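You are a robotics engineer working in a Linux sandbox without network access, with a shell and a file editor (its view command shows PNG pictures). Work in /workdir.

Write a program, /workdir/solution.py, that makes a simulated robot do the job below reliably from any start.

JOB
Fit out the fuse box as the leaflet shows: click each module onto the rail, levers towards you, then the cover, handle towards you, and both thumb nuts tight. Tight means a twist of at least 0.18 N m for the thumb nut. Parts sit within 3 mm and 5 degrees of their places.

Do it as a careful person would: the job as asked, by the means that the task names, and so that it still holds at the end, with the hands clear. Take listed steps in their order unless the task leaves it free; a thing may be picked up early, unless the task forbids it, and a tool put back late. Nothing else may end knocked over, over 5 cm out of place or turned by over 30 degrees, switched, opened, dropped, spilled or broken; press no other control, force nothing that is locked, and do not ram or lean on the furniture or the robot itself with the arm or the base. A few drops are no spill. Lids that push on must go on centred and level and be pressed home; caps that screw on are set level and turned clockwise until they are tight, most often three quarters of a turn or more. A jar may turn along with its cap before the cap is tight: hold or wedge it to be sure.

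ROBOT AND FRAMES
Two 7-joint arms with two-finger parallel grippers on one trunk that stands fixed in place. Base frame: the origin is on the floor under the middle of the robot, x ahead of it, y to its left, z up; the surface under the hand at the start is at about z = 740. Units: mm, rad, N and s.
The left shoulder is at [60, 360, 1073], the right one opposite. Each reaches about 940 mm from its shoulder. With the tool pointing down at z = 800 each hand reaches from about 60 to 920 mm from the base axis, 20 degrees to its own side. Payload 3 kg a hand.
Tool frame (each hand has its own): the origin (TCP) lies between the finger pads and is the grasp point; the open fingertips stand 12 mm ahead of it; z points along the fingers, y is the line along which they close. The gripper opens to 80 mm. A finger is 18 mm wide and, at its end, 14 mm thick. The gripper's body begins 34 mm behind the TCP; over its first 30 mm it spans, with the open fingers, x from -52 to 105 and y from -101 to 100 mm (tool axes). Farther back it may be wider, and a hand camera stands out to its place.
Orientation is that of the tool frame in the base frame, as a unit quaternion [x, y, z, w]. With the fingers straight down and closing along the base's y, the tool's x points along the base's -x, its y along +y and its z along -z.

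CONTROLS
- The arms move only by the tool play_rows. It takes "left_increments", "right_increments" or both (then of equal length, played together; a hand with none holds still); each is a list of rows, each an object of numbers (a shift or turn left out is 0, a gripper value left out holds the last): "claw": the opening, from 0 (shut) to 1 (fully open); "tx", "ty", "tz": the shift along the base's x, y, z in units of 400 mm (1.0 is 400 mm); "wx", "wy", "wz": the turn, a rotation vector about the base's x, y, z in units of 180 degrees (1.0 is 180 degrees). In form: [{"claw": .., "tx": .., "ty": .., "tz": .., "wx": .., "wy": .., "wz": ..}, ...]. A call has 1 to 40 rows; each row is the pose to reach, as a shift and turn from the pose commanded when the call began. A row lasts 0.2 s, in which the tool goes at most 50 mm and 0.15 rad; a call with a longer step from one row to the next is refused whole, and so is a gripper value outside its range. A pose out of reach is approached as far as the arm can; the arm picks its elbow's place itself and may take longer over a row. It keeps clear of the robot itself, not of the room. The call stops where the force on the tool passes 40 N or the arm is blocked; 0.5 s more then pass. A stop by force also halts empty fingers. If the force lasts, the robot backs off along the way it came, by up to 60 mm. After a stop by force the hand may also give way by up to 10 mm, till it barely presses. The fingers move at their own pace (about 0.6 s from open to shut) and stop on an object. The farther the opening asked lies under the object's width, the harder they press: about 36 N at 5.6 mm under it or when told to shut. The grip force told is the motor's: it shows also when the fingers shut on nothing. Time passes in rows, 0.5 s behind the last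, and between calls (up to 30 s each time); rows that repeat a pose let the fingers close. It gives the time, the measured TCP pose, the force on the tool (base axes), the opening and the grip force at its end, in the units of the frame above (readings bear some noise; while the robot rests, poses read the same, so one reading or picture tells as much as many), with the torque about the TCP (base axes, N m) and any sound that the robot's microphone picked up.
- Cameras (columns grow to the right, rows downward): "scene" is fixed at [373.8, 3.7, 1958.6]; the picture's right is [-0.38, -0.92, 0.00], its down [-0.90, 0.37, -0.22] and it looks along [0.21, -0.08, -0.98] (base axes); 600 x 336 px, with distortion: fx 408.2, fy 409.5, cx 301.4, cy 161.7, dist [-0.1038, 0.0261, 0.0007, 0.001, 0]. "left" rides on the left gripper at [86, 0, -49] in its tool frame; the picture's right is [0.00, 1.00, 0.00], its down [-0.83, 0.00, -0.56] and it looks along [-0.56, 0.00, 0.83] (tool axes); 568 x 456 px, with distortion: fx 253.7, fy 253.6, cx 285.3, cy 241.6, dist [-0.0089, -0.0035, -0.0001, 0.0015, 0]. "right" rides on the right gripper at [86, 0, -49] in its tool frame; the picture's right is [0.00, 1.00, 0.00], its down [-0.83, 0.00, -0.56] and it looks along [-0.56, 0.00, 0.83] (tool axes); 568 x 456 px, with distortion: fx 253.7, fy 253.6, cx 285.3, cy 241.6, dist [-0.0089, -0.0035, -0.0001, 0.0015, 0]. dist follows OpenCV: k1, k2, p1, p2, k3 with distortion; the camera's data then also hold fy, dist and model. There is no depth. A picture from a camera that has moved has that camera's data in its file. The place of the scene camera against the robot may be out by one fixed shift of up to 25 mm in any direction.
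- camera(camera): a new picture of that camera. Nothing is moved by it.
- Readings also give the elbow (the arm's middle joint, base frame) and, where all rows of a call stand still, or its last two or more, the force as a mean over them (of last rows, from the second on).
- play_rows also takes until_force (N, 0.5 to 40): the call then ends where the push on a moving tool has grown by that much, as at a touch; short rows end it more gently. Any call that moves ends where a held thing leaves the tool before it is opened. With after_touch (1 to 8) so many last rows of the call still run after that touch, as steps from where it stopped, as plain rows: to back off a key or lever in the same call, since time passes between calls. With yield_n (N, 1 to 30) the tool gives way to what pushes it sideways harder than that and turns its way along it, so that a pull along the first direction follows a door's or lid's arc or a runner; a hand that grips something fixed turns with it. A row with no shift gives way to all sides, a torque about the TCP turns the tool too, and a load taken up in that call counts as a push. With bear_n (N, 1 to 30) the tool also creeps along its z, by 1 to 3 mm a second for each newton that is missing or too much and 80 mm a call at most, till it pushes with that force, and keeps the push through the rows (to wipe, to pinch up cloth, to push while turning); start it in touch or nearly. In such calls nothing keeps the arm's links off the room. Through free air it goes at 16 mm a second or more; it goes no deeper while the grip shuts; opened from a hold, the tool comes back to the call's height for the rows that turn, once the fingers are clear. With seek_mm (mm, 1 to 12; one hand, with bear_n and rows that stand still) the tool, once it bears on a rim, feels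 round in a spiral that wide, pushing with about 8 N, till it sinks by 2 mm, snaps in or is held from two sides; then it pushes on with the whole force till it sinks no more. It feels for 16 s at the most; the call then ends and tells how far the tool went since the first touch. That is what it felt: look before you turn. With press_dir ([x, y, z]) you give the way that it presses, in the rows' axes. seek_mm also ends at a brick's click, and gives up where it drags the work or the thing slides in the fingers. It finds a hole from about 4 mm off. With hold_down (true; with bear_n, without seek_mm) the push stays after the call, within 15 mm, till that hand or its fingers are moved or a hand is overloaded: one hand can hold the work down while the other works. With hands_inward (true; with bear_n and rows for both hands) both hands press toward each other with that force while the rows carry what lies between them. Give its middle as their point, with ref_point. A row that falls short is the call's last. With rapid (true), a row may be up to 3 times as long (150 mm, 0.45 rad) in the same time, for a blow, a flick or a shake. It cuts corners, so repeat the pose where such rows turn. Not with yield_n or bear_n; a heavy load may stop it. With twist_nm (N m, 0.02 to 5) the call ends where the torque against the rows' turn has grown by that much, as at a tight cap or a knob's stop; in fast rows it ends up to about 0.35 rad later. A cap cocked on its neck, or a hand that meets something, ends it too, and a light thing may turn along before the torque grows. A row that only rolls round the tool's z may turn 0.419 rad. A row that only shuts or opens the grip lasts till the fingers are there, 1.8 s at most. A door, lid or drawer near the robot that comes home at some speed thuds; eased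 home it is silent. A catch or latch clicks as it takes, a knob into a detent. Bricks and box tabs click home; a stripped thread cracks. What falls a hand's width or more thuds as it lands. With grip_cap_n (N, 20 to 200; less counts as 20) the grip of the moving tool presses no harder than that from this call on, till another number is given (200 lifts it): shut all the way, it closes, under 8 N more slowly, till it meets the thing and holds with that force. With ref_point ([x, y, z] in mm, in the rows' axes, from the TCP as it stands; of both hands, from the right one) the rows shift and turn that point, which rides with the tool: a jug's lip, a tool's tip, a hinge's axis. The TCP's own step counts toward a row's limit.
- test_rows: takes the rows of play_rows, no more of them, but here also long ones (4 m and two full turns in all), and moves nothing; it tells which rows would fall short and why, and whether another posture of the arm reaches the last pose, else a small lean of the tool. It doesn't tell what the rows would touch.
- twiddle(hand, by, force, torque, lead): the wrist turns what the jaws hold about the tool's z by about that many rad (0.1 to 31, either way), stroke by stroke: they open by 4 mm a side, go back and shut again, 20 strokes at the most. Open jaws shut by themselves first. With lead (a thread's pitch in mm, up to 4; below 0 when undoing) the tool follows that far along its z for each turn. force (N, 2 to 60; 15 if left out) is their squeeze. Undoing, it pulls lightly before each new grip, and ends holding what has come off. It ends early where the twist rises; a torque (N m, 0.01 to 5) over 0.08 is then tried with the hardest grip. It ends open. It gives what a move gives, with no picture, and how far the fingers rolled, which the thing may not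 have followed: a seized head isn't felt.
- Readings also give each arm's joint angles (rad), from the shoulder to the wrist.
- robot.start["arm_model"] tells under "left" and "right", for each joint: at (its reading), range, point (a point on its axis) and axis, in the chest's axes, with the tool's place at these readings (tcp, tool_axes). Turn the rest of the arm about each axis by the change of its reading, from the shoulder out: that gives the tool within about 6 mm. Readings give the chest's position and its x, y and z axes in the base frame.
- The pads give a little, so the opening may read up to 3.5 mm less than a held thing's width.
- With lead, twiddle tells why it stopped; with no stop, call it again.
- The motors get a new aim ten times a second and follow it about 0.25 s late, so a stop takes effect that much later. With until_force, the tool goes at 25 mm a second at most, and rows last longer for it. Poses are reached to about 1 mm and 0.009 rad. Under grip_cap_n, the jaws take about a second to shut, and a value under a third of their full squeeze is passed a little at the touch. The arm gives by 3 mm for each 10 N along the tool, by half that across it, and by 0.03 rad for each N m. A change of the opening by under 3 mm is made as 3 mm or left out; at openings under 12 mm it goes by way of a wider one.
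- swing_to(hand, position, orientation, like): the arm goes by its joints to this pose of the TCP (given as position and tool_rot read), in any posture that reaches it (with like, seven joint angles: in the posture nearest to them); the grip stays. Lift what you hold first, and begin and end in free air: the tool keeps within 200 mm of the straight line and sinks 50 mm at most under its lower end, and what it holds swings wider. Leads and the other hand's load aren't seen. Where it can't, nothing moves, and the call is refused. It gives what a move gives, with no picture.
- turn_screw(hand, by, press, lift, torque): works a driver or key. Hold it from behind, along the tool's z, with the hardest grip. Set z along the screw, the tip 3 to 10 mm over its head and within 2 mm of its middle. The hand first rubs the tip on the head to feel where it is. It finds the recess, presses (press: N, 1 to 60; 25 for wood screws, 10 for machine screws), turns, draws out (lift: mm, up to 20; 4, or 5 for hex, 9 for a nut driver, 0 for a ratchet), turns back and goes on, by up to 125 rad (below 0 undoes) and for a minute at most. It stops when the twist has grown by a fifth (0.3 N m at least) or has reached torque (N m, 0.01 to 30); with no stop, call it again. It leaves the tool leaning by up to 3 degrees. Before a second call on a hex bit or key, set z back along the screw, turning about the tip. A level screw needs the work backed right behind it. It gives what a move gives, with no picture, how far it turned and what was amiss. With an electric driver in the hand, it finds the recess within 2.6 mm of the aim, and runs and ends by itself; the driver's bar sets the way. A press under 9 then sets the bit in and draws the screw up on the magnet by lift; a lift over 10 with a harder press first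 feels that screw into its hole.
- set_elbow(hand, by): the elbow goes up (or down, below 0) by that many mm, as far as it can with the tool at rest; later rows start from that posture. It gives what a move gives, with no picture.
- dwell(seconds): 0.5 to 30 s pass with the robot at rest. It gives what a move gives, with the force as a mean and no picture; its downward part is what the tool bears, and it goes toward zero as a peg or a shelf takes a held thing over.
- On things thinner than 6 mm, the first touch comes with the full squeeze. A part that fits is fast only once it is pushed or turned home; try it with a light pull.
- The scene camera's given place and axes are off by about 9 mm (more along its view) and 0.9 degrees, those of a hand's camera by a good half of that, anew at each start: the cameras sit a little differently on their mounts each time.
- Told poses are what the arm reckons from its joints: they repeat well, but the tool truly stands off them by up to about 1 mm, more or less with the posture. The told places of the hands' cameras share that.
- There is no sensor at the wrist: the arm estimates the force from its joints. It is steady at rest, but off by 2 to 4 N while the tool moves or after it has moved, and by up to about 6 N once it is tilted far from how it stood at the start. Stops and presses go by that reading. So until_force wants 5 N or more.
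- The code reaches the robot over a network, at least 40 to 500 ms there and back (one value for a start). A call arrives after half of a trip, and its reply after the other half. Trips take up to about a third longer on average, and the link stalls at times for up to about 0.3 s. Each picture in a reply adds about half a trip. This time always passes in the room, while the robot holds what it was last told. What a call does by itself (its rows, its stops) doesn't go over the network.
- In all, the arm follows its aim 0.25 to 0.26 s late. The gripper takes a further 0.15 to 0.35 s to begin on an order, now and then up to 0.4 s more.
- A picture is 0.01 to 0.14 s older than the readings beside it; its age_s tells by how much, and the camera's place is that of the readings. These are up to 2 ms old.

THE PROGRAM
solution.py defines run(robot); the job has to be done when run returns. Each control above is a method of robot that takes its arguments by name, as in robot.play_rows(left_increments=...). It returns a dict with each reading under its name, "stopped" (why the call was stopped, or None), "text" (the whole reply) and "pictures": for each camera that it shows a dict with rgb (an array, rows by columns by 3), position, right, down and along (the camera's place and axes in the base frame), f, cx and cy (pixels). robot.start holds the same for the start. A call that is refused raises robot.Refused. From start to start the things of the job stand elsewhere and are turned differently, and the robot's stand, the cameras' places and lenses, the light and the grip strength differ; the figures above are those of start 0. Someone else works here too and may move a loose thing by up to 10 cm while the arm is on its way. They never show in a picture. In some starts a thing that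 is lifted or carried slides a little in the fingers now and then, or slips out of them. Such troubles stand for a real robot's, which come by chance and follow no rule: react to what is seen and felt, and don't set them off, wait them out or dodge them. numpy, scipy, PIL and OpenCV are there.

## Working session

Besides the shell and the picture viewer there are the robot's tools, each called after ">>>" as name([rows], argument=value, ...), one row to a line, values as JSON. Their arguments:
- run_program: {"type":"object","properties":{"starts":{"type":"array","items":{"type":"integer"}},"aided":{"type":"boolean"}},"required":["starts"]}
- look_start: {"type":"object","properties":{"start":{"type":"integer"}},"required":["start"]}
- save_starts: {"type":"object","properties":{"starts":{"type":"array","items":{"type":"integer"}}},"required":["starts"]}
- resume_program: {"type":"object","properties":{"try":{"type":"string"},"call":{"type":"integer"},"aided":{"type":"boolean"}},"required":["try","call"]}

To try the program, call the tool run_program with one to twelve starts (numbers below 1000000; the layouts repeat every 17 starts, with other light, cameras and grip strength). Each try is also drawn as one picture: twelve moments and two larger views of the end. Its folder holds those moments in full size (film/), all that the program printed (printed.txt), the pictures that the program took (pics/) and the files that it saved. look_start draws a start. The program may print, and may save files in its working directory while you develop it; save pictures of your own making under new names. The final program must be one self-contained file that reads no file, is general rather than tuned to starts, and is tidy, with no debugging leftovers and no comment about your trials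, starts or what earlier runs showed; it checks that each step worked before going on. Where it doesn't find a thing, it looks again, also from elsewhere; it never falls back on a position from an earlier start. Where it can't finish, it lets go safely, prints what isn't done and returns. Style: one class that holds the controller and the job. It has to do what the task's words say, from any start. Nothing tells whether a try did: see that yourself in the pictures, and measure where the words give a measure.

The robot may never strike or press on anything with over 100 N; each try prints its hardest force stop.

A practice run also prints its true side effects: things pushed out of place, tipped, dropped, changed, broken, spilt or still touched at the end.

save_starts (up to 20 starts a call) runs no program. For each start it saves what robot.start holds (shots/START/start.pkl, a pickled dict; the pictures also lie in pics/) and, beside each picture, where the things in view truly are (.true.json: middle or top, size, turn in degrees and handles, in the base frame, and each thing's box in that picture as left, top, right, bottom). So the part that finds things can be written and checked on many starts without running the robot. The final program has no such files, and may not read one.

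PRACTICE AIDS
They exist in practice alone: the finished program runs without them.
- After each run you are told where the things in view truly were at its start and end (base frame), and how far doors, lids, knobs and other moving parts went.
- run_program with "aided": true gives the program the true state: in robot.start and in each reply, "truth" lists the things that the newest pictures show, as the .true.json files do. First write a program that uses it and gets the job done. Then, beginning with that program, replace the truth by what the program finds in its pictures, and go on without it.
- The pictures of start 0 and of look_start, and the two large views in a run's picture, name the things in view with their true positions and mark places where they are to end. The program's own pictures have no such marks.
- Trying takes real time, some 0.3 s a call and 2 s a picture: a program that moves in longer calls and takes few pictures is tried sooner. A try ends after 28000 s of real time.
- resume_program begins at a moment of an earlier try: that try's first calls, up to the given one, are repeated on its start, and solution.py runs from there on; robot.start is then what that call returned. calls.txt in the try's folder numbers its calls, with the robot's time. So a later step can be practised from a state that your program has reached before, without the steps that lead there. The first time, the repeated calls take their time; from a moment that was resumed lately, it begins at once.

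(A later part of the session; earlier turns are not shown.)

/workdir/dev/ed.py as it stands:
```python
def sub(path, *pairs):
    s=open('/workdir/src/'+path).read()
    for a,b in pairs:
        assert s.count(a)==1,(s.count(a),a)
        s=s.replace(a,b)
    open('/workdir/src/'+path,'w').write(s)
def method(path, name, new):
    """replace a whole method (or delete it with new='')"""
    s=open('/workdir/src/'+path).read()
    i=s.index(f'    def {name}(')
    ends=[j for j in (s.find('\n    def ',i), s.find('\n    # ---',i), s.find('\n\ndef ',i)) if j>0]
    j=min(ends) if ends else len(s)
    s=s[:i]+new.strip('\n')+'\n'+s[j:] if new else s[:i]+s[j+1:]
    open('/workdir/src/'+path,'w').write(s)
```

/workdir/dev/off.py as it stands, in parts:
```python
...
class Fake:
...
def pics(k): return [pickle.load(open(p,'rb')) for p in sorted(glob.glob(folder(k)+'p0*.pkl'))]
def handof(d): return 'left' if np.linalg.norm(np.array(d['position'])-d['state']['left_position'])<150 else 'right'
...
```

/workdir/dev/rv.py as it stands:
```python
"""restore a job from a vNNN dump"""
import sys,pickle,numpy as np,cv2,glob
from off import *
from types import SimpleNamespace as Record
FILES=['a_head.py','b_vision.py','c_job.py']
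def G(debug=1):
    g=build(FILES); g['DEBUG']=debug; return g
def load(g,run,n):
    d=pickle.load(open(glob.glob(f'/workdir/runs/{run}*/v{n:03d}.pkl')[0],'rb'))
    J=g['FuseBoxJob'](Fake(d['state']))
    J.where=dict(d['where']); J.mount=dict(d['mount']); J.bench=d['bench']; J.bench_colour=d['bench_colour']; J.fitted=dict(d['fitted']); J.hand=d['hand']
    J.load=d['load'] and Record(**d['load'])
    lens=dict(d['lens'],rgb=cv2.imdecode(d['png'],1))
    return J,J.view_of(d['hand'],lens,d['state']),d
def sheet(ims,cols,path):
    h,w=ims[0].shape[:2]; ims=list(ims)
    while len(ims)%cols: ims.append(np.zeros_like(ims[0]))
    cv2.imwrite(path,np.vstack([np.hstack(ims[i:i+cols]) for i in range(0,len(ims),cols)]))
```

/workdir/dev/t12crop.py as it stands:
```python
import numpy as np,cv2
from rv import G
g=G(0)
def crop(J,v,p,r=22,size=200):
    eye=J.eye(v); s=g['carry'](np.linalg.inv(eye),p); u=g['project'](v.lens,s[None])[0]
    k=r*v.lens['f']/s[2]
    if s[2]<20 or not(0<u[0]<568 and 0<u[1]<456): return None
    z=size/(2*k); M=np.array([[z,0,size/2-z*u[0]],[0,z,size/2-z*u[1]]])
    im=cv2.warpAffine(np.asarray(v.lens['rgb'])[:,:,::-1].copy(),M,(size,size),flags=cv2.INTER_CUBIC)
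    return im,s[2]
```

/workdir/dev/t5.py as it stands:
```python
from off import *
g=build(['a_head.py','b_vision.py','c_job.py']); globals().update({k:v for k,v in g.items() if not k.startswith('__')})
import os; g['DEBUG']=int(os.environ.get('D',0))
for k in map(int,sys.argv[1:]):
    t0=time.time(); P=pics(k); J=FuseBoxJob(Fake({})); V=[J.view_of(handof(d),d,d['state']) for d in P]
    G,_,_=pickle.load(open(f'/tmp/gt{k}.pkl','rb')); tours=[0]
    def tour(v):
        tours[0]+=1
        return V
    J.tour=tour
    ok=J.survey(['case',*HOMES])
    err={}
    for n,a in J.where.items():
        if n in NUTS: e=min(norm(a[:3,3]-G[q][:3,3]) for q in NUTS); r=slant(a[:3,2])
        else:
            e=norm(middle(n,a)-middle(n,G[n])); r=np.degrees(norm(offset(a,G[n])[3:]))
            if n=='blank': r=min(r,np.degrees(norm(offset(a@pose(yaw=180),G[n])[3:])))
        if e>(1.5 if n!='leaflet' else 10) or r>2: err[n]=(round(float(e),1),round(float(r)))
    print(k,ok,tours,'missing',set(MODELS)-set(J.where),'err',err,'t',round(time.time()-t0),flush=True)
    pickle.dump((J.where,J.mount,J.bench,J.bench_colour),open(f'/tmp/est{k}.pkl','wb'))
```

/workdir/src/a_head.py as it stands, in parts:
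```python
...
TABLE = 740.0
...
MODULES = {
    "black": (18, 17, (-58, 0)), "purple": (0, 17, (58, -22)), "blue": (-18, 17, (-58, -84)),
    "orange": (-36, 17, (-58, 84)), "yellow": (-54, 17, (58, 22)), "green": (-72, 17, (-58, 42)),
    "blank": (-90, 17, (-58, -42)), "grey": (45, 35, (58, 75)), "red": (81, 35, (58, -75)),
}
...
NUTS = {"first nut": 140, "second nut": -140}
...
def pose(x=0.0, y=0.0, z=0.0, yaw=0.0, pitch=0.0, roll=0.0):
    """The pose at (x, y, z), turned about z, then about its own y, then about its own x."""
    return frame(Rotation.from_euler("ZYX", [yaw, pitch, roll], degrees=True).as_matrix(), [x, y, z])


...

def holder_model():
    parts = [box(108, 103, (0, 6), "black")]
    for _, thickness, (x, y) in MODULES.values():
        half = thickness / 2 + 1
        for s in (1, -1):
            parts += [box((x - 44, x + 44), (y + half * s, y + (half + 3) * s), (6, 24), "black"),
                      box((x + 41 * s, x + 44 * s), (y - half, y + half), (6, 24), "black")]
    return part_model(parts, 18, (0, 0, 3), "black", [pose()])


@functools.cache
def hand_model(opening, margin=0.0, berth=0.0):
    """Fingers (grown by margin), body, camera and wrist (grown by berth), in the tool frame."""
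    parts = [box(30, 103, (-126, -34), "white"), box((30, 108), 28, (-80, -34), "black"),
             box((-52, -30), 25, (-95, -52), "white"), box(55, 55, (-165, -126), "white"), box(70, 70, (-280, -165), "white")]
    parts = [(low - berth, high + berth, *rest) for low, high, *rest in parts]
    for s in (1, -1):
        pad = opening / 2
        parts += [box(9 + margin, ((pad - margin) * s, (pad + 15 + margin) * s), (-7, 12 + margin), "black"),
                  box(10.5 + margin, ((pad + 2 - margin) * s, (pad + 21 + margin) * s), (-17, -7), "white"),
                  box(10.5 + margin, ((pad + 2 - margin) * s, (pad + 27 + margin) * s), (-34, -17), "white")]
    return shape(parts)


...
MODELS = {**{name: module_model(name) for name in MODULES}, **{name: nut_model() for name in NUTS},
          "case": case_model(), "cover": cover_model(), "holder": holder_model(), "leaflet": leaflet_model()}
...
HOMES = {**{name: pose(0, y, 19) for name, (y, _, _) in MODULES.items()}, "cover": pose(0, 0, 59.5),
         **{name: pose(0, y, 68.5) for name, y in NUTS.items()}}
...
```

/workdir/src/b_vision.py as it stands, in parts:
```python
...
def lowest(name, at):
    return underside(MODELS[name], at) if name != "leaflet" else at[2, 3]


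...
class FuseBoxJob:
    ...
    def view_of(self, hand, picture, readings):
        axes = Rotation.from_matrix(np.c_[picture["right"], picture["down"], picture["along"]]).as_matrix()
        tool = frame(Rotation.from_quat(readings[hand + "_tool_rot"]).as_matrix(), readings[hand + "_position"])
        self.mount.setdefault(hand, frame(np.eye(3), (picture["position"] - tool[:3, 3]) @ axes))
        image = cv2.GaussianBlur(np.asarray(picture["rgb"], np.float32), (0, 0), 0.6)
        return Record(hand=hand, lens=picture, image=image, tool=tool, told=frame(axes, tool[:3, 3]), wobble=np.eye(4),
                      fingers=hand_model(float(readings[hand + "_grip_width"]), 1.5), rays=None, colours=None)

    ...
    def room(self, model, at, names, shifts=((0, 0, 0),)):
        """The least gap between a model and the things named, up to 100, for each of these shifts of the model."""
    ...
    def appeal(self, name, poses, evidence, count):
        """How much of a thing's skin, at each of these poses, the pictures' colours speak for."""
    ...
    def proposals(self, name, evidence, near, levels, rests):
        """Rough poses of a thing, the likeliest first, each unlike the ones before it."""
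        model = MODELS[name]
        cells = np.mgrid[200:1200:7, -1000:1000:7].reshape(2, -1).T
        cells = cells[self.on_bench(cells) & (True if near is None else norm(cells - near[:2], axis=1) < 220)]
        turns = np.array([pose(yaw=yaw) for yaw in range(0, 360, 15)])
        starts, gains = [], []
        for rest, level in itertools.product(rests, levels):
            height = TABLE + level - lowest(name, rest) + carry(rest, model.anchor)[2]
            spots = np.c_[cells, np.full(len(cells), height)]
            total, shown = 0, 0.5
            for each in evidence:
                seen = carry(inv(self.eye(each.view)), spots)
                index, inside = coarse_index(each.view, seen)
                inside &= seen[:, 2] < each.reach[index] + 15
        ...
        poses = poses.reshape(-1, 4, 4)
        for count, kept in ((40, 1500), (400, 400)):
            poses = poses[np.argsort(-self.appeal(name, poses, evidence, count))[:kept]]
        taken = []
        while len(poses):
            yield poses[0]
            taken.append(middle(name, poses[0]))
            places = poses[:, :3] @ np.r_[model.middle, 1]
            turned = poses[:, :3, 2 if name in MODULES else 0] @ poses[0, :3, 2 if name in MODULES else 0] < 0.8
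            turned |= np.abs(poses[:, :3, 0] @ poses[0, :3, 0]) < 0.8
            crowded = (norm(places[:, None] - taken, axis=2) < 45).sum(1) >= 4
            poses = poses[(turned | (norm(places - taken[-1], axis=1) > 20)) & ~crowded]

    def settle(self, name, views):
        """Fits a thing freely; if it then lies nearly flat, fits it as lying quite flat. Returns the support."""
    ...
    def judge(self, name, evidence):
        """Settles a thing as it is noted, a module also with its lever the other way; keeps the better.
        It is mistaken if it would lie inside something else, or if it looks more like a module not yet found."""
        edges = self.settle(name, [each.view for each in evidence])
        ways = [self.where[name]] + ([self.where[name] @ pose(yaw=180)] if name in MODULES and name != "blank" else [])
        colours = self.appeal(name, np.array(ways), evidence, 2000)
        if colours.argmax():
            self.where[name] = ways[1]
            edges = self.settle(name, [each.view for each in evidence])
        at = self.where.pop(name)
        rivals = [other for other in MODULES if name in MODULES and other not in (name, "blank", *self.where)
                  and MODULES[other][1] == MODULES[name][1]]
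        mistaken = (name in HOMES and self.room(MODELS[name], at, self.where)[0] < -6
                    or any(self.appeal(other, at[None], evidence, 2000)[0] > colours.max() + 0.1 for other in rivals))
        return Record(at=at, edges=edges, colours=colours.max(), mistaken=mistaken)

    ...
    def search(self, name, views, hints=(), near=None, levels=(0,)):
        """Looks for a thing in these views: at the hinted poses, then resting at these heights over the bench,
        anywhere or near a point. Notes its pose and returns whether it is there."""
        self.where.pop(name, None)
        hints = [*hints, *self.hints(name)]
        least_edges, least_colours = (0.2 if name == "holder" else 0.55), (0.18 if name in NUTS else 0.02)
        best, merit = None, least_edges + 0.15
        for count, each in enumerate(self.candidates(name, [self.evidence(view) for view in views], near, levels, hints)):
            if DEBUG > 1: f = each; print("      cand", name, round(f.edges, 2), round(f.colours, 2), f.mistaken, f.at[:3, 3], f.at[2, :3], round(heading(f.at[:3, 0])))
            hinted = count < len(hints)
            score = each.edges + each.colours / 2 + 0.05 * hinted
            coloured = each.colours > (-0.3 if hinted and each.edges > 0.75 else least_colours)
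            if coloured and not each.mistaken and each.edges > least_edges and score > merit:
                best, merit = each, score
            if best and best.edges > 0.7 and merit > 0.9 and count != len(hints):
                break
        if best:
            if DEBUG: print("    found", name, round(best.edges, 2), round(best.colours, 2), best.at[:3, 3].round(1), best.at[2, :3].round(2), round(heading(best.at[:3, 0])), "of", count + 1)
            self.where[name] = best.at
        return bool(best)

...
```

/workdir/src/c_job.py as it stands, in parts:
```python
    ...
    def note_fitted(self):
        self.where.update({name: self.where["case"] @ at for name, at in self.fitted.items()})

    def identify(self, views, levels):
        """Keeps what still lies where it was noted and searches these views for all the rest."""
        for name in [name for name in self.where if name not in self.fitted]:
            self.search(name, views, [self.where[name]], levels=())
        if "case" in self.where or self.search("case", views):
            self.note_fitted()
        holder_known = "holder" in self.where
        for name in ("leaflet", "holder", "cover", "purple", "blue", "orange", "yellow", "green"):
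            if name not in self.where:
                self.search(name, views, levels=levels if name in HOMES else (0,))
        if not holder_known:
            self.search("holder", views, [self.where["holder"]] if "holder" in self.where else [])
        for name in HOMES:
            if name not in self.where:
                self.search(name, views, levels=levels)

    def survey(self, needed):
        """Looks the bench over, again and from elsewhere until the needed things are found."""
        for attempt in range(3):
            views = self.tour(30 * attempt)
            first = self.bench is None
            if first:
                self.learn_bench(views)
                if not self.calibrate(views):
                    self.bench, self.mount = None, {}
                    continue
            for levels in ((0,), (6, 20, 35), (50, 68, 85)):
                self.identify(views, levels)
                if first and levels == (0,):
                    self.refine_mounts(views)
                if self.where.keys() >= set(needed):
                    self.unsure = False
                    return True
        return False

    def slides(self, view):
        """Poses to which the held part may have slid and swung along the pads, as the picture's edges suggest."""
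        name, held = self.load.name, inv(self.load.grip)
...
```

```bash
cd /workdir/dev; sleep 20; cat /tmp/bash_jobs.1000/67a0fb6cf663/stdout | tail -1; python3 - <<'E'
from ed import *
sub('b_vision.py',('''self.room(MODELS[name], at, self.where)[0] < -6''','''self.room(MODELS[name], at, set(self.where) - {"holder"})[0] < -6'''))
E
export OMP_NUM_THREADS=1 OPENBLAS_NUM_THREADS=1; D=2 python3 t5.py 22 > /tmp/o22 & D=2 python3 t5.py 29 > /tmp/o29; D=1 python3 t5.py 23 > /tmp/o23; wait; grep "grey\|blank\|^22" /tmp/o22 | head -50; grep "red\|^29" /tmp/o29; grep -v cal /tmp/o23 | head -20;  tail -1 /tmp/o23
```

```text
31 True [1] missing set() err {} t 22
      cand blank 0.45 -0.61 False [571.04  96.56 743.7 ] [-0.07 -0.06  1.  ] 15
      cand blank 0.3 0.94 False [628.4  290.26 753.62] [ 0.12  0.99 -0.03] -113
      cand blank 0.26 0.94 False [629.8  280.68 752.61] [ 0.06  1.   -0.03] -132
      cand blank 0.27 0.88 False [585.92 326.38 754.02] [ 0.    1.   -0.05] 21
      cand blank 0.26 0.87 False [574.03 277.11 749.75] [ 0.05  1.   -0.06] 130
      cand blank 0.21 0.91 False [623.28 354.29 754.68] [0.12 0.98 0.14] 40
      cand blank 0.45 0.97 False [680.68 311.64 766.03] [-0.1   0.99 -0.03] -141
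      cand blank 0.18 0.8 False [632.19 288.35 756.47] [-0.23  0.97 -0.  ] 170
      cand blank 0.23 0.85 False [661.89 367.28 761.4 ] [ 0.07  0.99 -0.09] -2
      cand grey 0.26 -0.55 False [656.06 241.47 737.57] [ 0.09 -0.05  0.99] -172
      cand grey 0.87 0.69 False [681.14 311.43 766.  ] [-0.22 -0.97 -0.  ] 39
      cand grey 0.22 0.48 False [652.81 300.87 762.9 ] [-0.21  0.97  0.08] -175
    found grey 0.87 0.69 [681.1 311.4 766. ] [-0.22 -0.97 -0.  ] 39 of 3
      cand grey 0.91 0.69 False [681.17 311.53 766.16] [-0.22 -0.97 -0.  ] 39
    found grey 0.91 0.69 [681.2 311.5 766.2] [-0.22 -0.97 -0.  ] 39 of 1
      cand blank 0.43 -0.63 False [569.52 100.54 744.33] [-0.07 -0.    1.  ] 12
      cand blank 0.86 1.0 False [626.02 301.37 752.04] [ 0.09  1.   -0.  ] -82
      cand blank 0.34 0.83 False [587.58 262.89 755.5 ] [-0.02  1.   -0.09] 169
    found blank 0.86 1.0 [626.  301.4 752. ] [ 0.09  1.   -0.  ] -82 of 3
22 True [1] missing set() err {'grey': (5.7, 99), 'blank': (4.8, 93)} t 75
      cand red 0.29 -0.88 False [771.66  62.17 750.22] [-0.06  0.01  1.  ] -179
      cand red 0.95 0.63 False [872.63  14.75 760.48] [-0.08 -1.   -0.01] 25
      cand red 0.31 0.35 False [849.53   7.65 782.78] [ 0.96  0.06 -0.26] 113
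    found red 0.95 0.63 [872.6  14.7 760.5] [-0.08 -1.   -0.01] 25 of 3
29 True [1] missing set() err {'red': (2.0, 173)} t 41
    found case 0.86 0.8 [780.8 -64.4 740. ] [-0. -0.  1.] 0 of 1
    found leaflet 0.81 0.17 [978.7 -37.4 740. ] [-0.5   0.    0.87] 2 of 8
    found holder 0.36 0.04 [665.6 255.4 740. ] [-0.  0.  1.] 91 of 8
    found cover 0.7 0.74 [ 891.8 -506.9  740.2] [ 0. -0.  1.] -101 of 2
    found purple 0.66 0.26 [730.3 242.2 748.1] [0.04 0.09 0.99] 8 of 7
    found blue 0.82 0.43 [620.4 162.4 747.2] [0. 0. 1.] 6 of 3
    found orange 0.76 0.26 [601.5 329.3 746.9] [-0.  0.  1.] 6 of 7
    found yellow 0.78 0.28 [724.  280.1 746.8] [0. 0. 1.] 6 of 3
    found green 0.81 0.19 [606.2 287.3 746.8] [-0. -0.  1.] 6 of 3
    found holder 0.79 0.21 [668.4 251.7 739.8] [0. 0. 1.] 6 of 2
    found black 0.79 0.14 [610.8 245.8 747. ] [-0. -0.  1.] 6 of 1
    found blank 0.97 0.16 [615.5 204.1 747.9] [-0. -0.  1.] 7 of 1
    found grey 0.86 0.47 [874.8 478.2 757.4] [-0. -1. -0.] -152 of 3
    found red 0.91 0.47 [734.6 183.8 746.7] [ 0. -0.  1.] 6 of 1
    found first nut 0.94 0.53 [ 529.8 -278.   739.9] [ 0. -0.  1.] -47 of 2
    found second nut 0.92 0.62 [ 605.2 -282.3  740. ] [-0.  0.  1.] -45 of 2
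23 True [1] missing set() err {'purple': (0.4, 2)} t 38
23 True [1] missing set() err {'purple': (0.4, 2)} t 38
```

```bash
cd /workdir/dev; cat /tmp/bash_jobs.1000/67a0fb6cf663/stdout | tail -2; kill -- -$(cat /tmp/bash_jobs.1000/67a0fb6cf663/pid) 2>/dev/null; export OMP_NUM_THREADS=1 OPENBLAS_NUM_THREADS=1; D=1 timeout 250 python3 t5.py 19 > /tmp/o19 & D=1 timeout 250 python3 t5.py 33 > /tmp/o33; wait; head -40 /tmp/o19 | grep -v cal;  head -50 /tmp/o33 | grep -v cal
```

```text
29 True [1] missing set() err {'red': (2.0, 173)} t 25
31 True [1] missing set() err {} t 22
    found case 0.88 0.72 [ 674.7 -100.1  739.9] [-0. -0.  1.] 0 of 1
    found leaflet 0.88 0.35 [874.9 -97.3 740. ] [-0.5   0.    0.87] 0 of 2
    found holder 0.44 0.25 [680.5 254.1 740. ] [0. 0. 1.] 107 of 8
    found cover 0.91 1.07 [ 743.2 -537.7  740.3] [-0. -0.  1.] -44 of 2
    found purple 0.78 0.27 [741.5 248.6 747.1] [-0. -0.  1.] 19 of 3
    found blue 0.81 0.38 [651.7 153.  747.2] [-0.  0.  1.] 19 of 3
    found orange 0.81 0.23 [598.  312.1 747.6] [ 0. -0.  1.] 19 of 3
    found yellow 0.82 0.31 [728.6 287.4 747.7] [ 0.01 -0.06  1.  ] 18 of 3
    found green 0.77 0.13 [611.5 271.7 747.1] [-0.   -0.01  1.  ] 18 of 6
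    found holder 0.81 0.34 [679.2 251.  739.9] [0. 0. 1.] 19 of 2
    found black 0.87 0.08 [624.8 232.4 747.5] [-0. -0.  1.] 19 of 1
    found blank 0.93 0.2 [638.3 193.  747.4] [-0.  0.  1.] 19 of 1
    found grey 0.93 0.6 [890.7 279.6 757.5] [ 0. -1.  0.] -108 of 3
    found red 0.88 0.62 [415.3 136.5 757.6] [-0. -1.  0.] -114 of 3
    found first nut 0.96 0.62 [ 585.5 -336.2  740.1] [0. 0. 1.] -126 of 2
    found second nut 0.93 0.54 [ 451.9 -265.   740.2] [0. 0. 1.] -158 of 2
19 True [1] missing set() err {'yellow': (0.6, 3)} t 26
    found case 0.86 0.74 [ 674.5 -169.3  740. ] [-0. -0.  1.] 0 of 1
    found leaflet 0.88 0.32 [ 868.3 -226.7  740. ] [-0.5  -0.    0.87] -1 of 2
    found holder 0.42 0.08 [541.  132.5 740. ] [-0. -0.  1.] -162 of 8
    found cover 0.83 0.97 [ 741.4 -625.7  740.2] [0. 0. 1.] -66 of 2
    found purple 0.83 0.13 [601.2 126.2 745.6] [0.   0.01 1.  ] 16 of 8
    found blue 0.86 0.26 [507.9  33.9 746.1] [0. 0. 1.] 16 of 3
    found orange 0.81 0.28 [460.2 193.1 745.4] [ 0.   -0.01  1.  ] 17 of 3
    found yellow 0.81 0.23 [588.8 168.2 745.9] [0. 0. 1.] 16 of 3
    found green 0.78 0.18 [471.9 153.8 745.8] [-0. -0.  1.] 16 of 6
    found holder 0.75 0.2 [539.1 130.  739.7] [-0. -0.  1.] 16 of 2
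    found black 0.89 0.13 [483.9 113.9 745.9] [ 0. -0.  1.] 16 of 1
    found blank 0.79 0.21 [496.   73.7 746. ] [ 0. -0.  1.] 16 of 1
    found grey 0.84 0.62 [805.3 191.5 757.3] [ 0. -1. -0.] 19 of 3
    found red 0.83 0.34 [616.5  75.6 745.7] [0. 0. 1.] 16 of 1
    found first nut 0.97 0.55 [ 542.4 -453.6  740. ] [0. 0. 1.] -62 of 2
    found case 0.86 0.75 [ 674.4 -169.5  739.9] [-0. -0.  1.] 0 of 1
    found leaflet 0.89 0.32 [ 868.4 -226.9  740. ] [-0.5  -0.    0.87] -1 of 1
    found cover 0.83 0.98 [ 741.3 -625.5  740.1] [0. 0. 1.] -66 of 1
    found purple 0.95 0.2 [601.1 126.  746.3] [0. 0. 1.] 17 of 1
    found blue 0.92 0.31 [507.8  33.6 746.4] [0. 0. 1.] 17 of 1
    found orange 0.93 0.32 [459.7 194.2 746.2] [-0.  0.  1.] 17 of 1
    found yellow 0.9 0.22 [588.6 168.1 746.5] [0. 0. 1.] 17 of 1
    found green 0.9 0.24 [471.7 154.  746.4] [ 0. -0.  1.] 16 of 1
    found holder 0.86 0.25 [539.3 129.9 739.8] [0. 0. 1.] 17 of 1
    found black 0.92 0.12 [483.7 114.  746.4] [ 0. -0.  1.] 17 of 1
    found blank 0.88 0.21 [495.8  73.7 746.5] [0. 0. 1.] 17 of 1
    found grey 0.91 0.62 [805.6 191.8 757.4] [ 0. -1. -0.] 19 of 1
    found red 0.95 0.35 [616.5  75.5 746.2] [0.01 0.   1.  ] 17 of 1
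    found first nut 0.98 0.55 [ 542.3 -453.4  739.9] [0. 0. 1.] -71 of 1
    found case 0.86 0.75 [ 674.4 -169.5  739.9] [-0. -0.  1.] 0 of 1
    found leaflet 0.9 0.32 [ 868.4 -226.9  740. ] [-0.5  -0.    0.87] -1 of 1
    found cover 0.84 0.98 [ 741.3 -625.5  740.1] [0. 0. 1.] -66 of 1
    found purple 0.95 0.2 [601.1 126.  746.3] [0. 0. 1.] 17 of 1
    found blue 0.93 0.31 [507.8  33.6 746.4] [0. 0. 1.] 17 of 1
    found orange 0.93 0.31 [459.7 194.2 746.2] [-0.  0.  1.] 17 of 1
    found yellow 0.9 0.24 [588.6 168.1 746.5] [0. 0. 1.] 17 of 1
    found green 0.9 0.24 [471.7 154.  746.3] [-0. -0.  1.] 16 of 1
    found holder 0.86 0.25 [539.3 129.9 739.8] [0. 0. 1.] 17 of 1
    found black 0.92 0.12 [483.6 114.1 746.4] [0. 0. 1.] 17 of 1
```

```bash
cd /workdir/dev; export OMP_NUM_THREADS=1 OPENBLAS_NUM_THREADS=1; cat > t19.py <<'E'
from rv import *
from t12crop import crop
g=G(2); k=33
P=pics(k); J=g['FuseBoxJob'](Fake({})); V=[J.view_of(handof(d),d,d['state']) for d in P]
W,J.mount,J.bench,J.bench_colour=pickle.load(open(f'/tmp/est{k}.pkl','rb'))
print({n:W[n][:3,3] for n in g['NUTS']})
name=max(g['NUTS'],key=lambda n:np.linalg.norm(W[n][:2,3]-[542,-453]))
J.where={n:a for n,a in W.items() if n!=name}
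J.search(name,V,[W[name]],levels=()); print()
J.search(name,V)
ims=[c[0] for v in V for c in [crop(J,v,W[name][:3,3]+[0,0,8],r=40)] if c]
sheet(ims,5,'/tmp/a.png')
E
python3 t19.py
```

```text
Traceback (most recent call last):
  File "/workdir/dev/t19.py", line 6, in <module>
    print({n:W[n][:3,3] for n in g['NUTS']})
             ~^^^
KeyError: 'second nut'
```

```bash
cd /workdir/dev; export OMP_NUM_THREADS=1 OPENBLAS_NUM_THREADS=1; sed -i "s/^print({n:W.*/GT=pickle.load(open(f'\/tmp\/gt{k}.pkl','rb'))[0]; W['second nut']=max((GT[n] for n in g['NUTS']),key=lambda a:np.linalg.norm(a[:2,3]-[542,-453])); print(W['second nut'][:3,3])/" t19.py; python3 t19.py
```

```text
[ 447.46 -310.68  739.31]
      cand second nut 0.98 0.44 False [ 447.48 -310.26  739.94] [-0. -0.  1.] 5
    found second nut 0.98 0.44 [ 447.5 -310.3  739.9] [-0. -0.  1.] 5 of 1

      cand second nut 0.2 0.42 False [585.78 221.04 740.04] [-0. -0.  1.] 13
      cand second nut 0.21 0.42 False [585.9  221.03 740.04] [-0.  0.  1.] -172
      cand second nut 0.19 0.42 False [585.66 220.96 740.04] [-0. -0.  1.] 103
      cand second nut 0.22 0.41 False [585.52 220.99 740.04] [0. 0. 1.] -73
      cand second nut 0.24 0.36 False [558.85  77.47 744.63] [-0.  0.  1.] -150
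      cand second nut 0.17 0.38 False [557.36  76.38 740.05] [0. 0. 1.] 19
      cand second nut 0.18 0.36 False [557.62  76.46 740.05] [ 0. -0.  1.] -63
      cand second nut 0.2 0.37 False [557.4   76.17 740.05] [-0. -0.  1.] 117
      cand second nut 0.1 0.41 False [589.59 219.39 757.05] [ 0. -0. -1.] 43
      cand second nut 0.1 0.41 False [590.   219.78 757.05] [-0.  0. -1.] -144
      cand second nut 0.1 0.41 False [590.25 219.62 757.05] [-0. -0. -1.] -44
      cand second nut 0.12 0.41 False [589.6  219.44 757.05] [ 0.  0. -1.] 138
      cand second nut 0.59 0.35 False [ 439.38 -304.1   747.93] [0. 1. 0.] 49
      cand second nut 0.27 0.33 False [545.07 114.17 757.05] [-0.  0. -1.] -23
      cand second nut 0.26 0.33 False [545.13 113.93 757.05] [ 0. -0. -1.] 156
      cand second nut 0.26 0.32 False [545.13 114.09 757.05] [-0. -0. -1.] 78
    found second nut 0.59 0.35 [ 439.4 -304.1  747.9] [0. 1. 0.] 49 of 16
```

```bash
cd /workdir/dev; python3 - <<'E'
from ed import *
s=open('/workdir/src/a_head.py').read()
i=s.index('def holder_model'); j=s.index('def hand_model')
s=s[:i]+s[i:j].replace('"black"','"sheen"')+s[j:]
open('/workdir/src/a_head.py','w').write(s)
sub('b_vision.py',
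('''for yaw in range(0, 360, 15)])
        starts, gains''','''for yaw in range(0, 360, 40 if name in NUTS else 15)])
        starts, gains'''),
('''            turned = poses[:, :3, 2 if name in MODULES else 0] @ poses[0, :3, 2 if name in MODULES else 0] < 0.8
            turned |= np.abs(poses[:, :3, 0] @ poses[0, :3, 0]) < 0.8
''','''            along, _, upright = (poses[:, :3, :3] * poses[0, :3, :3]).sum(1).T
            turned = (upright < 0.8) | (name not in NUTS) & ((np.abs(along) if name in MODULES else along) < 0.8)
'''),
('''(0.2 if name == "holder" else 0.55)''','''(0.2 if name == "holder" else 0.68 if name in NUTS else 0.55)'''),
)
E
export OMP_NUM_THREADS=1 OPENBLAS_NUM_THREADS=1; for ks in "33 17 19 21 23 25 27 29 31" "18 20 22 24 26 28 30 32"; do (D=1 timeout 550 python3 t5.py $ks > "/tmp/o_${ks:0:2}") & done; wait; grep -h "^[0-9]\|holder" /tmp/o_33 /tmp/o_18 | awk '/holder/&&/found/{printf "%s/%s %s | ", $3,$4,$(NF-2); next} {print}'
```

```text
0.41/0.31 -162 | 0.76/0.3 16 | 33 True [1] missing set() err {} t 25
0.66/0.36 -180 | 0.78/0.4 0 | 17 True [1] missing set() err {} t 29
0.29/0.4 -161 | 0.81/0.42 19 | 19 True [1] missing set() err {} t 26
0.59/0.27 -24 | 0.84/0.27 -23 | 21 True [1] missing set() err {'first nut': (1.6, 0)} t 22
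0.48/0.26 5 | 0.72/0.34 6 | 23 True [1] missing set() err {} t 22
0.69/0.46 -179 | 0.8/0.52 -179 | 0.8/0.52 -179 | 0.8/0.52 -180 | 0.78/0.52 -180 | 0.77/0.52 -180 | 0.77/0.52 -180 | 0.77/0.52 -180 | 0.76/0.52 -180 | 0.77/0.52 -180 | 25 False [3] missing {'blank'} err {'holder': (0.4, 180), 'black': (167.6, 113)} t 154
0.36/0.31 -179 | 0.78/0.36 0 | 27 True [1] missing set() err {} t 29
0.55/0.39 -3 | 0.84/0.44 -3 | 29 True [1] missing set() err {'red': (2.0, 173)} t 27
0.5/0.4 1 | 0.9/0.41 0 | 31 True [1] missing set() err {} t 29
0.64/0.3 0 | 0.79/0.34 0 | 18 True [1] missing set() err {} t 24
0.33/0.36 2 | 0.83/0.4 2 | 20 True [1] missing set() err {} t 25
0.48/0.46 13 | 0.65/0.52 13 | 22 True [1] missing set() err {'blank': (4.8, 93), 'grey': (5.7, 99)} t 32
0.26/0.37 87 | 0.71/0.39 -2 | 0.71/0.39 -2 | 0.7/0.39 -2 | 0.71/0.39 -2 | 0.71/0.39 -2 | 0.7/0.39 -2 | 0.7/0.39 -2 | 0.7/0.39 -2 | 0.71/0.39 -2 | 24 False [3] missing {'red'} err {'black': (258.5, 92)} t 158
0.38/0.42 178 | 0.78/0.43 -1 | 26 True [1] missing set() err {} t 36
0.34/0.37 11 | 0.86/0.39 9 | 28 True [1] missing set() err {'first nut': (1.6, 0)} t 25
0.46/0.29 -82 | 0.87/0.34 8 | 30 True [1] missing set() err {} t 31
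0.44/0.47 -1 | 0.79/0.49 0 | 32 True [1] missing set() err {} t 31
```

```bash
cd /workdir/dev; python3 - <<'E'
from ed import *
method('b_vision.py','judge','''
    def mistaken(self, name, at, evidence):
        """Whether a part at this pose would lie inside something or in the air, or looks more like another one."""
        room = {other: self.room(MODELS[name], at, [other])[0] for other in self.where}
        inside = any(room[other] < -6 for other in room if other != "holder")
        afloat = lowest(name, at) > TABLE + 8 and min(room.values(), default=np.inf) > 4
        rivals = [other for other in MODULES if name in MODULES and other not in (name, "blank", *self.where)
                  and MODULES[other][1] == MODULES[name][1]]
        own, *theirs = (self.appeal(each, at[None], evidence, 2000)[0] for each in (name, *rivals))
        return inside or afloat or max(theirs, default=own) > own + 0.1

    def judge(self, name, evidence):
        """Settles a thing as it is noted, a module also with its lever the other way; keeps the better."""
        edges = self.settle(name, [each.view for each in evidence])
        ways = [self.where[name]] + ([self.where[name] @ pose(yaw=180)] if name in MODULES and name != "blank" else [])
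        colours = self.appeal(name, np.array(ways), evidence, 2000)
        if colours.argmax():
            self.where[name] = ways[1]
            edges = self.settle(name, [each.view for each in evidence])
        at = self.where.pop(name)
        return Record(at=at, edges=edges, colours=colours.max(), mistaken=name in HOMES and self.mistaken(name, at, evidence))
''')
method('c_job.py','identify','''
    def identify(self, views, levels):
        """Keeps what still lies where it was noted and searches these views for all the rest:
        first what is large or colourful, then the pockets of the holder, last what is plain."""
        for name in [name for name in self.where if name not in self.fitted]:
            self.search(name, views, [self.where[name]], levels=())
        if "case" in self.where or self.search("case", views):
            self.note_fitted()
        holder_known = "holder" in self.where
        for name in ("leaflet", "holder", "cover", "purple", "blue", "orange", "yellow", "green", "red"):
            if name not in self.where:
                self.search(name, views, levels=levels if name in HOMES else (0,))
        if not holder_known:
            self.search("holder", views)
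        for heights in ((), levels):
            for name in ("red", "grey", *HOMES):
                if name not in self.where:
                    self.search(name, views, levels=heights)
''')
sub('c_job.py',('''                    self.unsure = False
                    return True
        return False
''','''                    self.unsure = False
                    return True
            if attempt == 0:  # one part may have been taken for another
                self.where = {name: at for name, at in self.where.items() if name in (*self.fitted, "case", "leaflet")}
        return False
'''))
E
export OMP_NUM_THREADS=1 OPENBLAS_NUM_THREADS=1; for ks in "25 33 17 19 21 23 27 29 31" "24 18 20 22 26 28 30 32"; do (D=1 timeout 550 python3 t5.py $ks > "/tmp/o_${ks:0:2}") & done; wait; grep -h "^[0-9]\|holder" /tmp/o_25 /tmp/o_24 | awk '/holder/&&/found/{printf "%s/%s %s | ", $3,$4,$(NF-2); next} {print}'
```

```text
0.69/0.46 -179 | 0.86/0.49 1 | 25 True [1] missing set() err {} t 44
0.41/0.31 -162 | 0.8/0.32 16 | 33 True [1] missing set() err {} t 47
0.66/0.36 -180 | 0.83/0.42 0 | 17 True [1] missing set() err {} t 36
0.29/0.4 -161 | 0.81/0.42 19 | 19 True [1] missing set() err {} t 33
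0.59/0.27 -24 | 0.79/0.28 -23 | 21 True [1] missing set() err {'first nut': (1.7, 0)} t 40
0.48/0.26 5 | 0.83/0.35 6 | 23 True [1] missing set() err {} t 36
0.36/0.31 -179 | 0.82/0.38 0 | 27 True [1] missing set() err {} t 48
0.55/0.39 -3 | 0.83/0.44 -3 | 29 True [1] missing set() err {'red': (2.0, 173)} t 38
0.5/0.4 1 | 0.89/0.41 0 | 31 True [1] missing set() err {} t 31
0.26/0.37 87 | 0.71/0.39 -2 | 24 True [1] missing set() err {'blue': (0.5, 3), 'orange': (0.9, 3), 'black': (0.8, 2)} t 47
0.64/0.3 0 | 0.82/0.36 0 | 18 True [1] missing set() err {} t 41
0.33/0.36 2 | 0.85/0.41 2 | 20 True [1] missing set() err {} t 34
0.48/0.46 13 | 0.66/0.52 13 | 22 True [1] missing set() err {'grey': (5.7, 99), 'blank': (4.8, 93)} t 41
0.38/0.42 178 | 0.83/0.43 -1 | 26 True [1] missing set() err {} t 50
0.34/0.37 11 | 0.86/0.4 9 | 28 True [1] missing set() err {'second nut': (1.6, 0)} t 42
0.46/0.29 -82 | 0.89/0.35 8 | 30 True [1] missing set() err {} t 48
0.44/0.47 -1 | 0.8/0.49 0 | 32 True [1] missing set() err {} t 41
```

```bash
cd /workdir; cat mk.sh; ls -la . src dev; wc -l src/*
```

```text
#!/bin/sh
cd /workdir; cat src/a_head.py src/b_vision.py src/c_job.py src/debug.py "$@" > solution.py; python3 -m py_compile solution.py; rm -rf __pycache__
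.:
total 116
drwxr-xr-x  8 agent agent  4096 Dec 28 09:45 .
drwxr-xr-x 22 root  root   4096 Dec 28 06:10 ..
drwxr-xr-x  2 agent agent  4096 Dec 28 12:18 dev
-rwxr-xr-x  1 agent agent   157 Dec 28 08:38 mk.sh
drwxr-xr-x  2 agent agent  4096 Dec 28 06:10 pics
drwxr-xr-x 32 agent agent  4096 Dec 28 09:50 runs
drwxr-xr-x 19 agent agent  4096 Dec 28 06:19 shots
-rw-r--r--  1 agent agent 81369 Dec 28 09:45 solution.py
drwxr-xr-x  2 agent agent  4096 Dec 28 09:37 src
drwxr-xr-x  3 agent agent  4096 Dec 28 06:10 start0

dev:
total 180
drwxr-xr-x 2 agent agent 4096 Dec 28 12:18 .
drwxr-xr-x 8 agent agent 4096 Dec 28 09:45 ..
-rw-r--r-- 1 agent agent 2059 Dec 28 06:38 ba1.py
-rw-r--r-- 1 agent agent 3949 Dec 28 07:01 base.py
-rw-r--r-- 1 agent agent  898 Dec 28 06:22 e1.py
-rw-r--r-- 1 agent agent 2035 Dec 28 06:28 e2.py
-rw-r--r-- 1 agent agent 1219 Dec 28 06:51 e3.py
-rw-r--r-- 1 agent agent 1980 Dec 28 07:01 e4.py
-rw-r--r-- 1 agent agent 1058 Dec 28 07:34 e5.py
-rw-r--r-- 1 agent agent 2887 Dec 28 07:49 e6.py
-rw-r--r-- 1 agent agent  607 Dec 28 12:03 ed.py
-rw-r--r-- 1 agent agent 1405 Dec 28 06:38 geo.py
-rw-r--r-- 1 agent agent 1861 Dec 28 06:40 m_case.py
-rw-r--r-- 1 agent agent 2215 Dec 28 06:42 m_cov.py
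-rw-r--r-- 1 agent agent 1704 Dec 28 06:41 m_mod.py
-rw-r--r-- 1 agent agent 3678 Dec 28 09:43 m_mod2.py
-rw-r--r-- 1 agent agent 1160 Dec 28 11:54 m_nut.py
-rw-r--r-- 1 agent agent 5904 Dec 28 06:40 meas.py
-rw-r--r-- 1 agent agent  766 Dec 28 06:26 mont.py
-rw-r--r-- 1 agent agent 1050 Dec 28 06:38 o1.py
-rw-r--r-- 1 agent agent 1155 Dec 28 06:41 o2.py
-rw-r--r-- 1 agent agent 1982 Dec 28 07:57 off.py
-rw-r--r-- 1 agent agent  909 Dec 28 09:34 rv.py
-rw-r--r-- 1 agent agent 2236 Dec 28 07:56 t1.py
-rw-r--r-- 1 agent agent  771 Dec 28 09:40 t10.py
-rw-r--r-- 1 agent agent  448 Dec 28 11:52 t11.py
-rw-r--r-- 1 agent agent 1232 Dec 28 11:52 t12.py
-rw-r--r-- 1 agent agent  446 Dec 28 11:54 t12crop.py
-rw-r--r-- 1 agent agent  383 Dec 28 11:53 t13.py
-rw-r--r-- 1 agent agent  616 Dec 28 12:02 t14.py
-rw-r--r-- 1 agent agent 1255 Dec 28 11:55 t15.py
-rw-r--r-- 1 agent agent  780 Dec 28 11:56 t16.py
-rw-r--r-- 1 agent agent  917 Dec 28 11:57 t17.py
-rw-r--r-- 1 agent agent 1645 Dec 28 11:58 t18.py
-rw-r--r-- 1 agent agent  676 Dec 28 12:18 t19.py
-rw-r--r-- 1 agent agent 1732 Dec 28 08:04 t2.py
-rw-r--r-- 1 agent agent  993 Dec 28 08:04 t3.py
-rw-r--r-- 1 agent agent 1348 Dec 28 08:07 t4.py
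-rw-r--r-- 1 agent agent 1092 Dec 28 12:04 t5.py
-rw-r--r-- 1 agent agent 1458 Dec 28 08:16 t6.py
-rw-r--r-- 1 agent agent  876 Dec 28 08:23 t7.py
-rw-r--r-- 1 agent agent 1621 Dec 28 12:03 t8.py
-rw-r--r-- 1 agent agent 1237 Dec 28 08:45 t9.py
-rw-r--r-- 1 agent agent 1322 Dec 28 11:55 top.py

src:
total 100
drwxr-xr-x 2 agent agent  4096 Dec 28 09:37 .
drwxr-xr-x 8 agent agent  4096 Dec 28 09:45 ..
-rw-r--r-- 1 agent agent 24852 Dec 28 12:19 a_head.py
-rw-r--r-- 1 agent agent 27155 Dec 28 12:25 b_vision.py
-rw-r--r-- 1 agent agent 32457 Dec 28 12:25 c_job.py
-rw-r--r-- 1 agent agent  1862 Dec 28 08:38 debug.py
  486 src/a_head.py
  438 src/b_vision.py
  610 src/c_job.py
   33 src/debug.py
 1567 total
```

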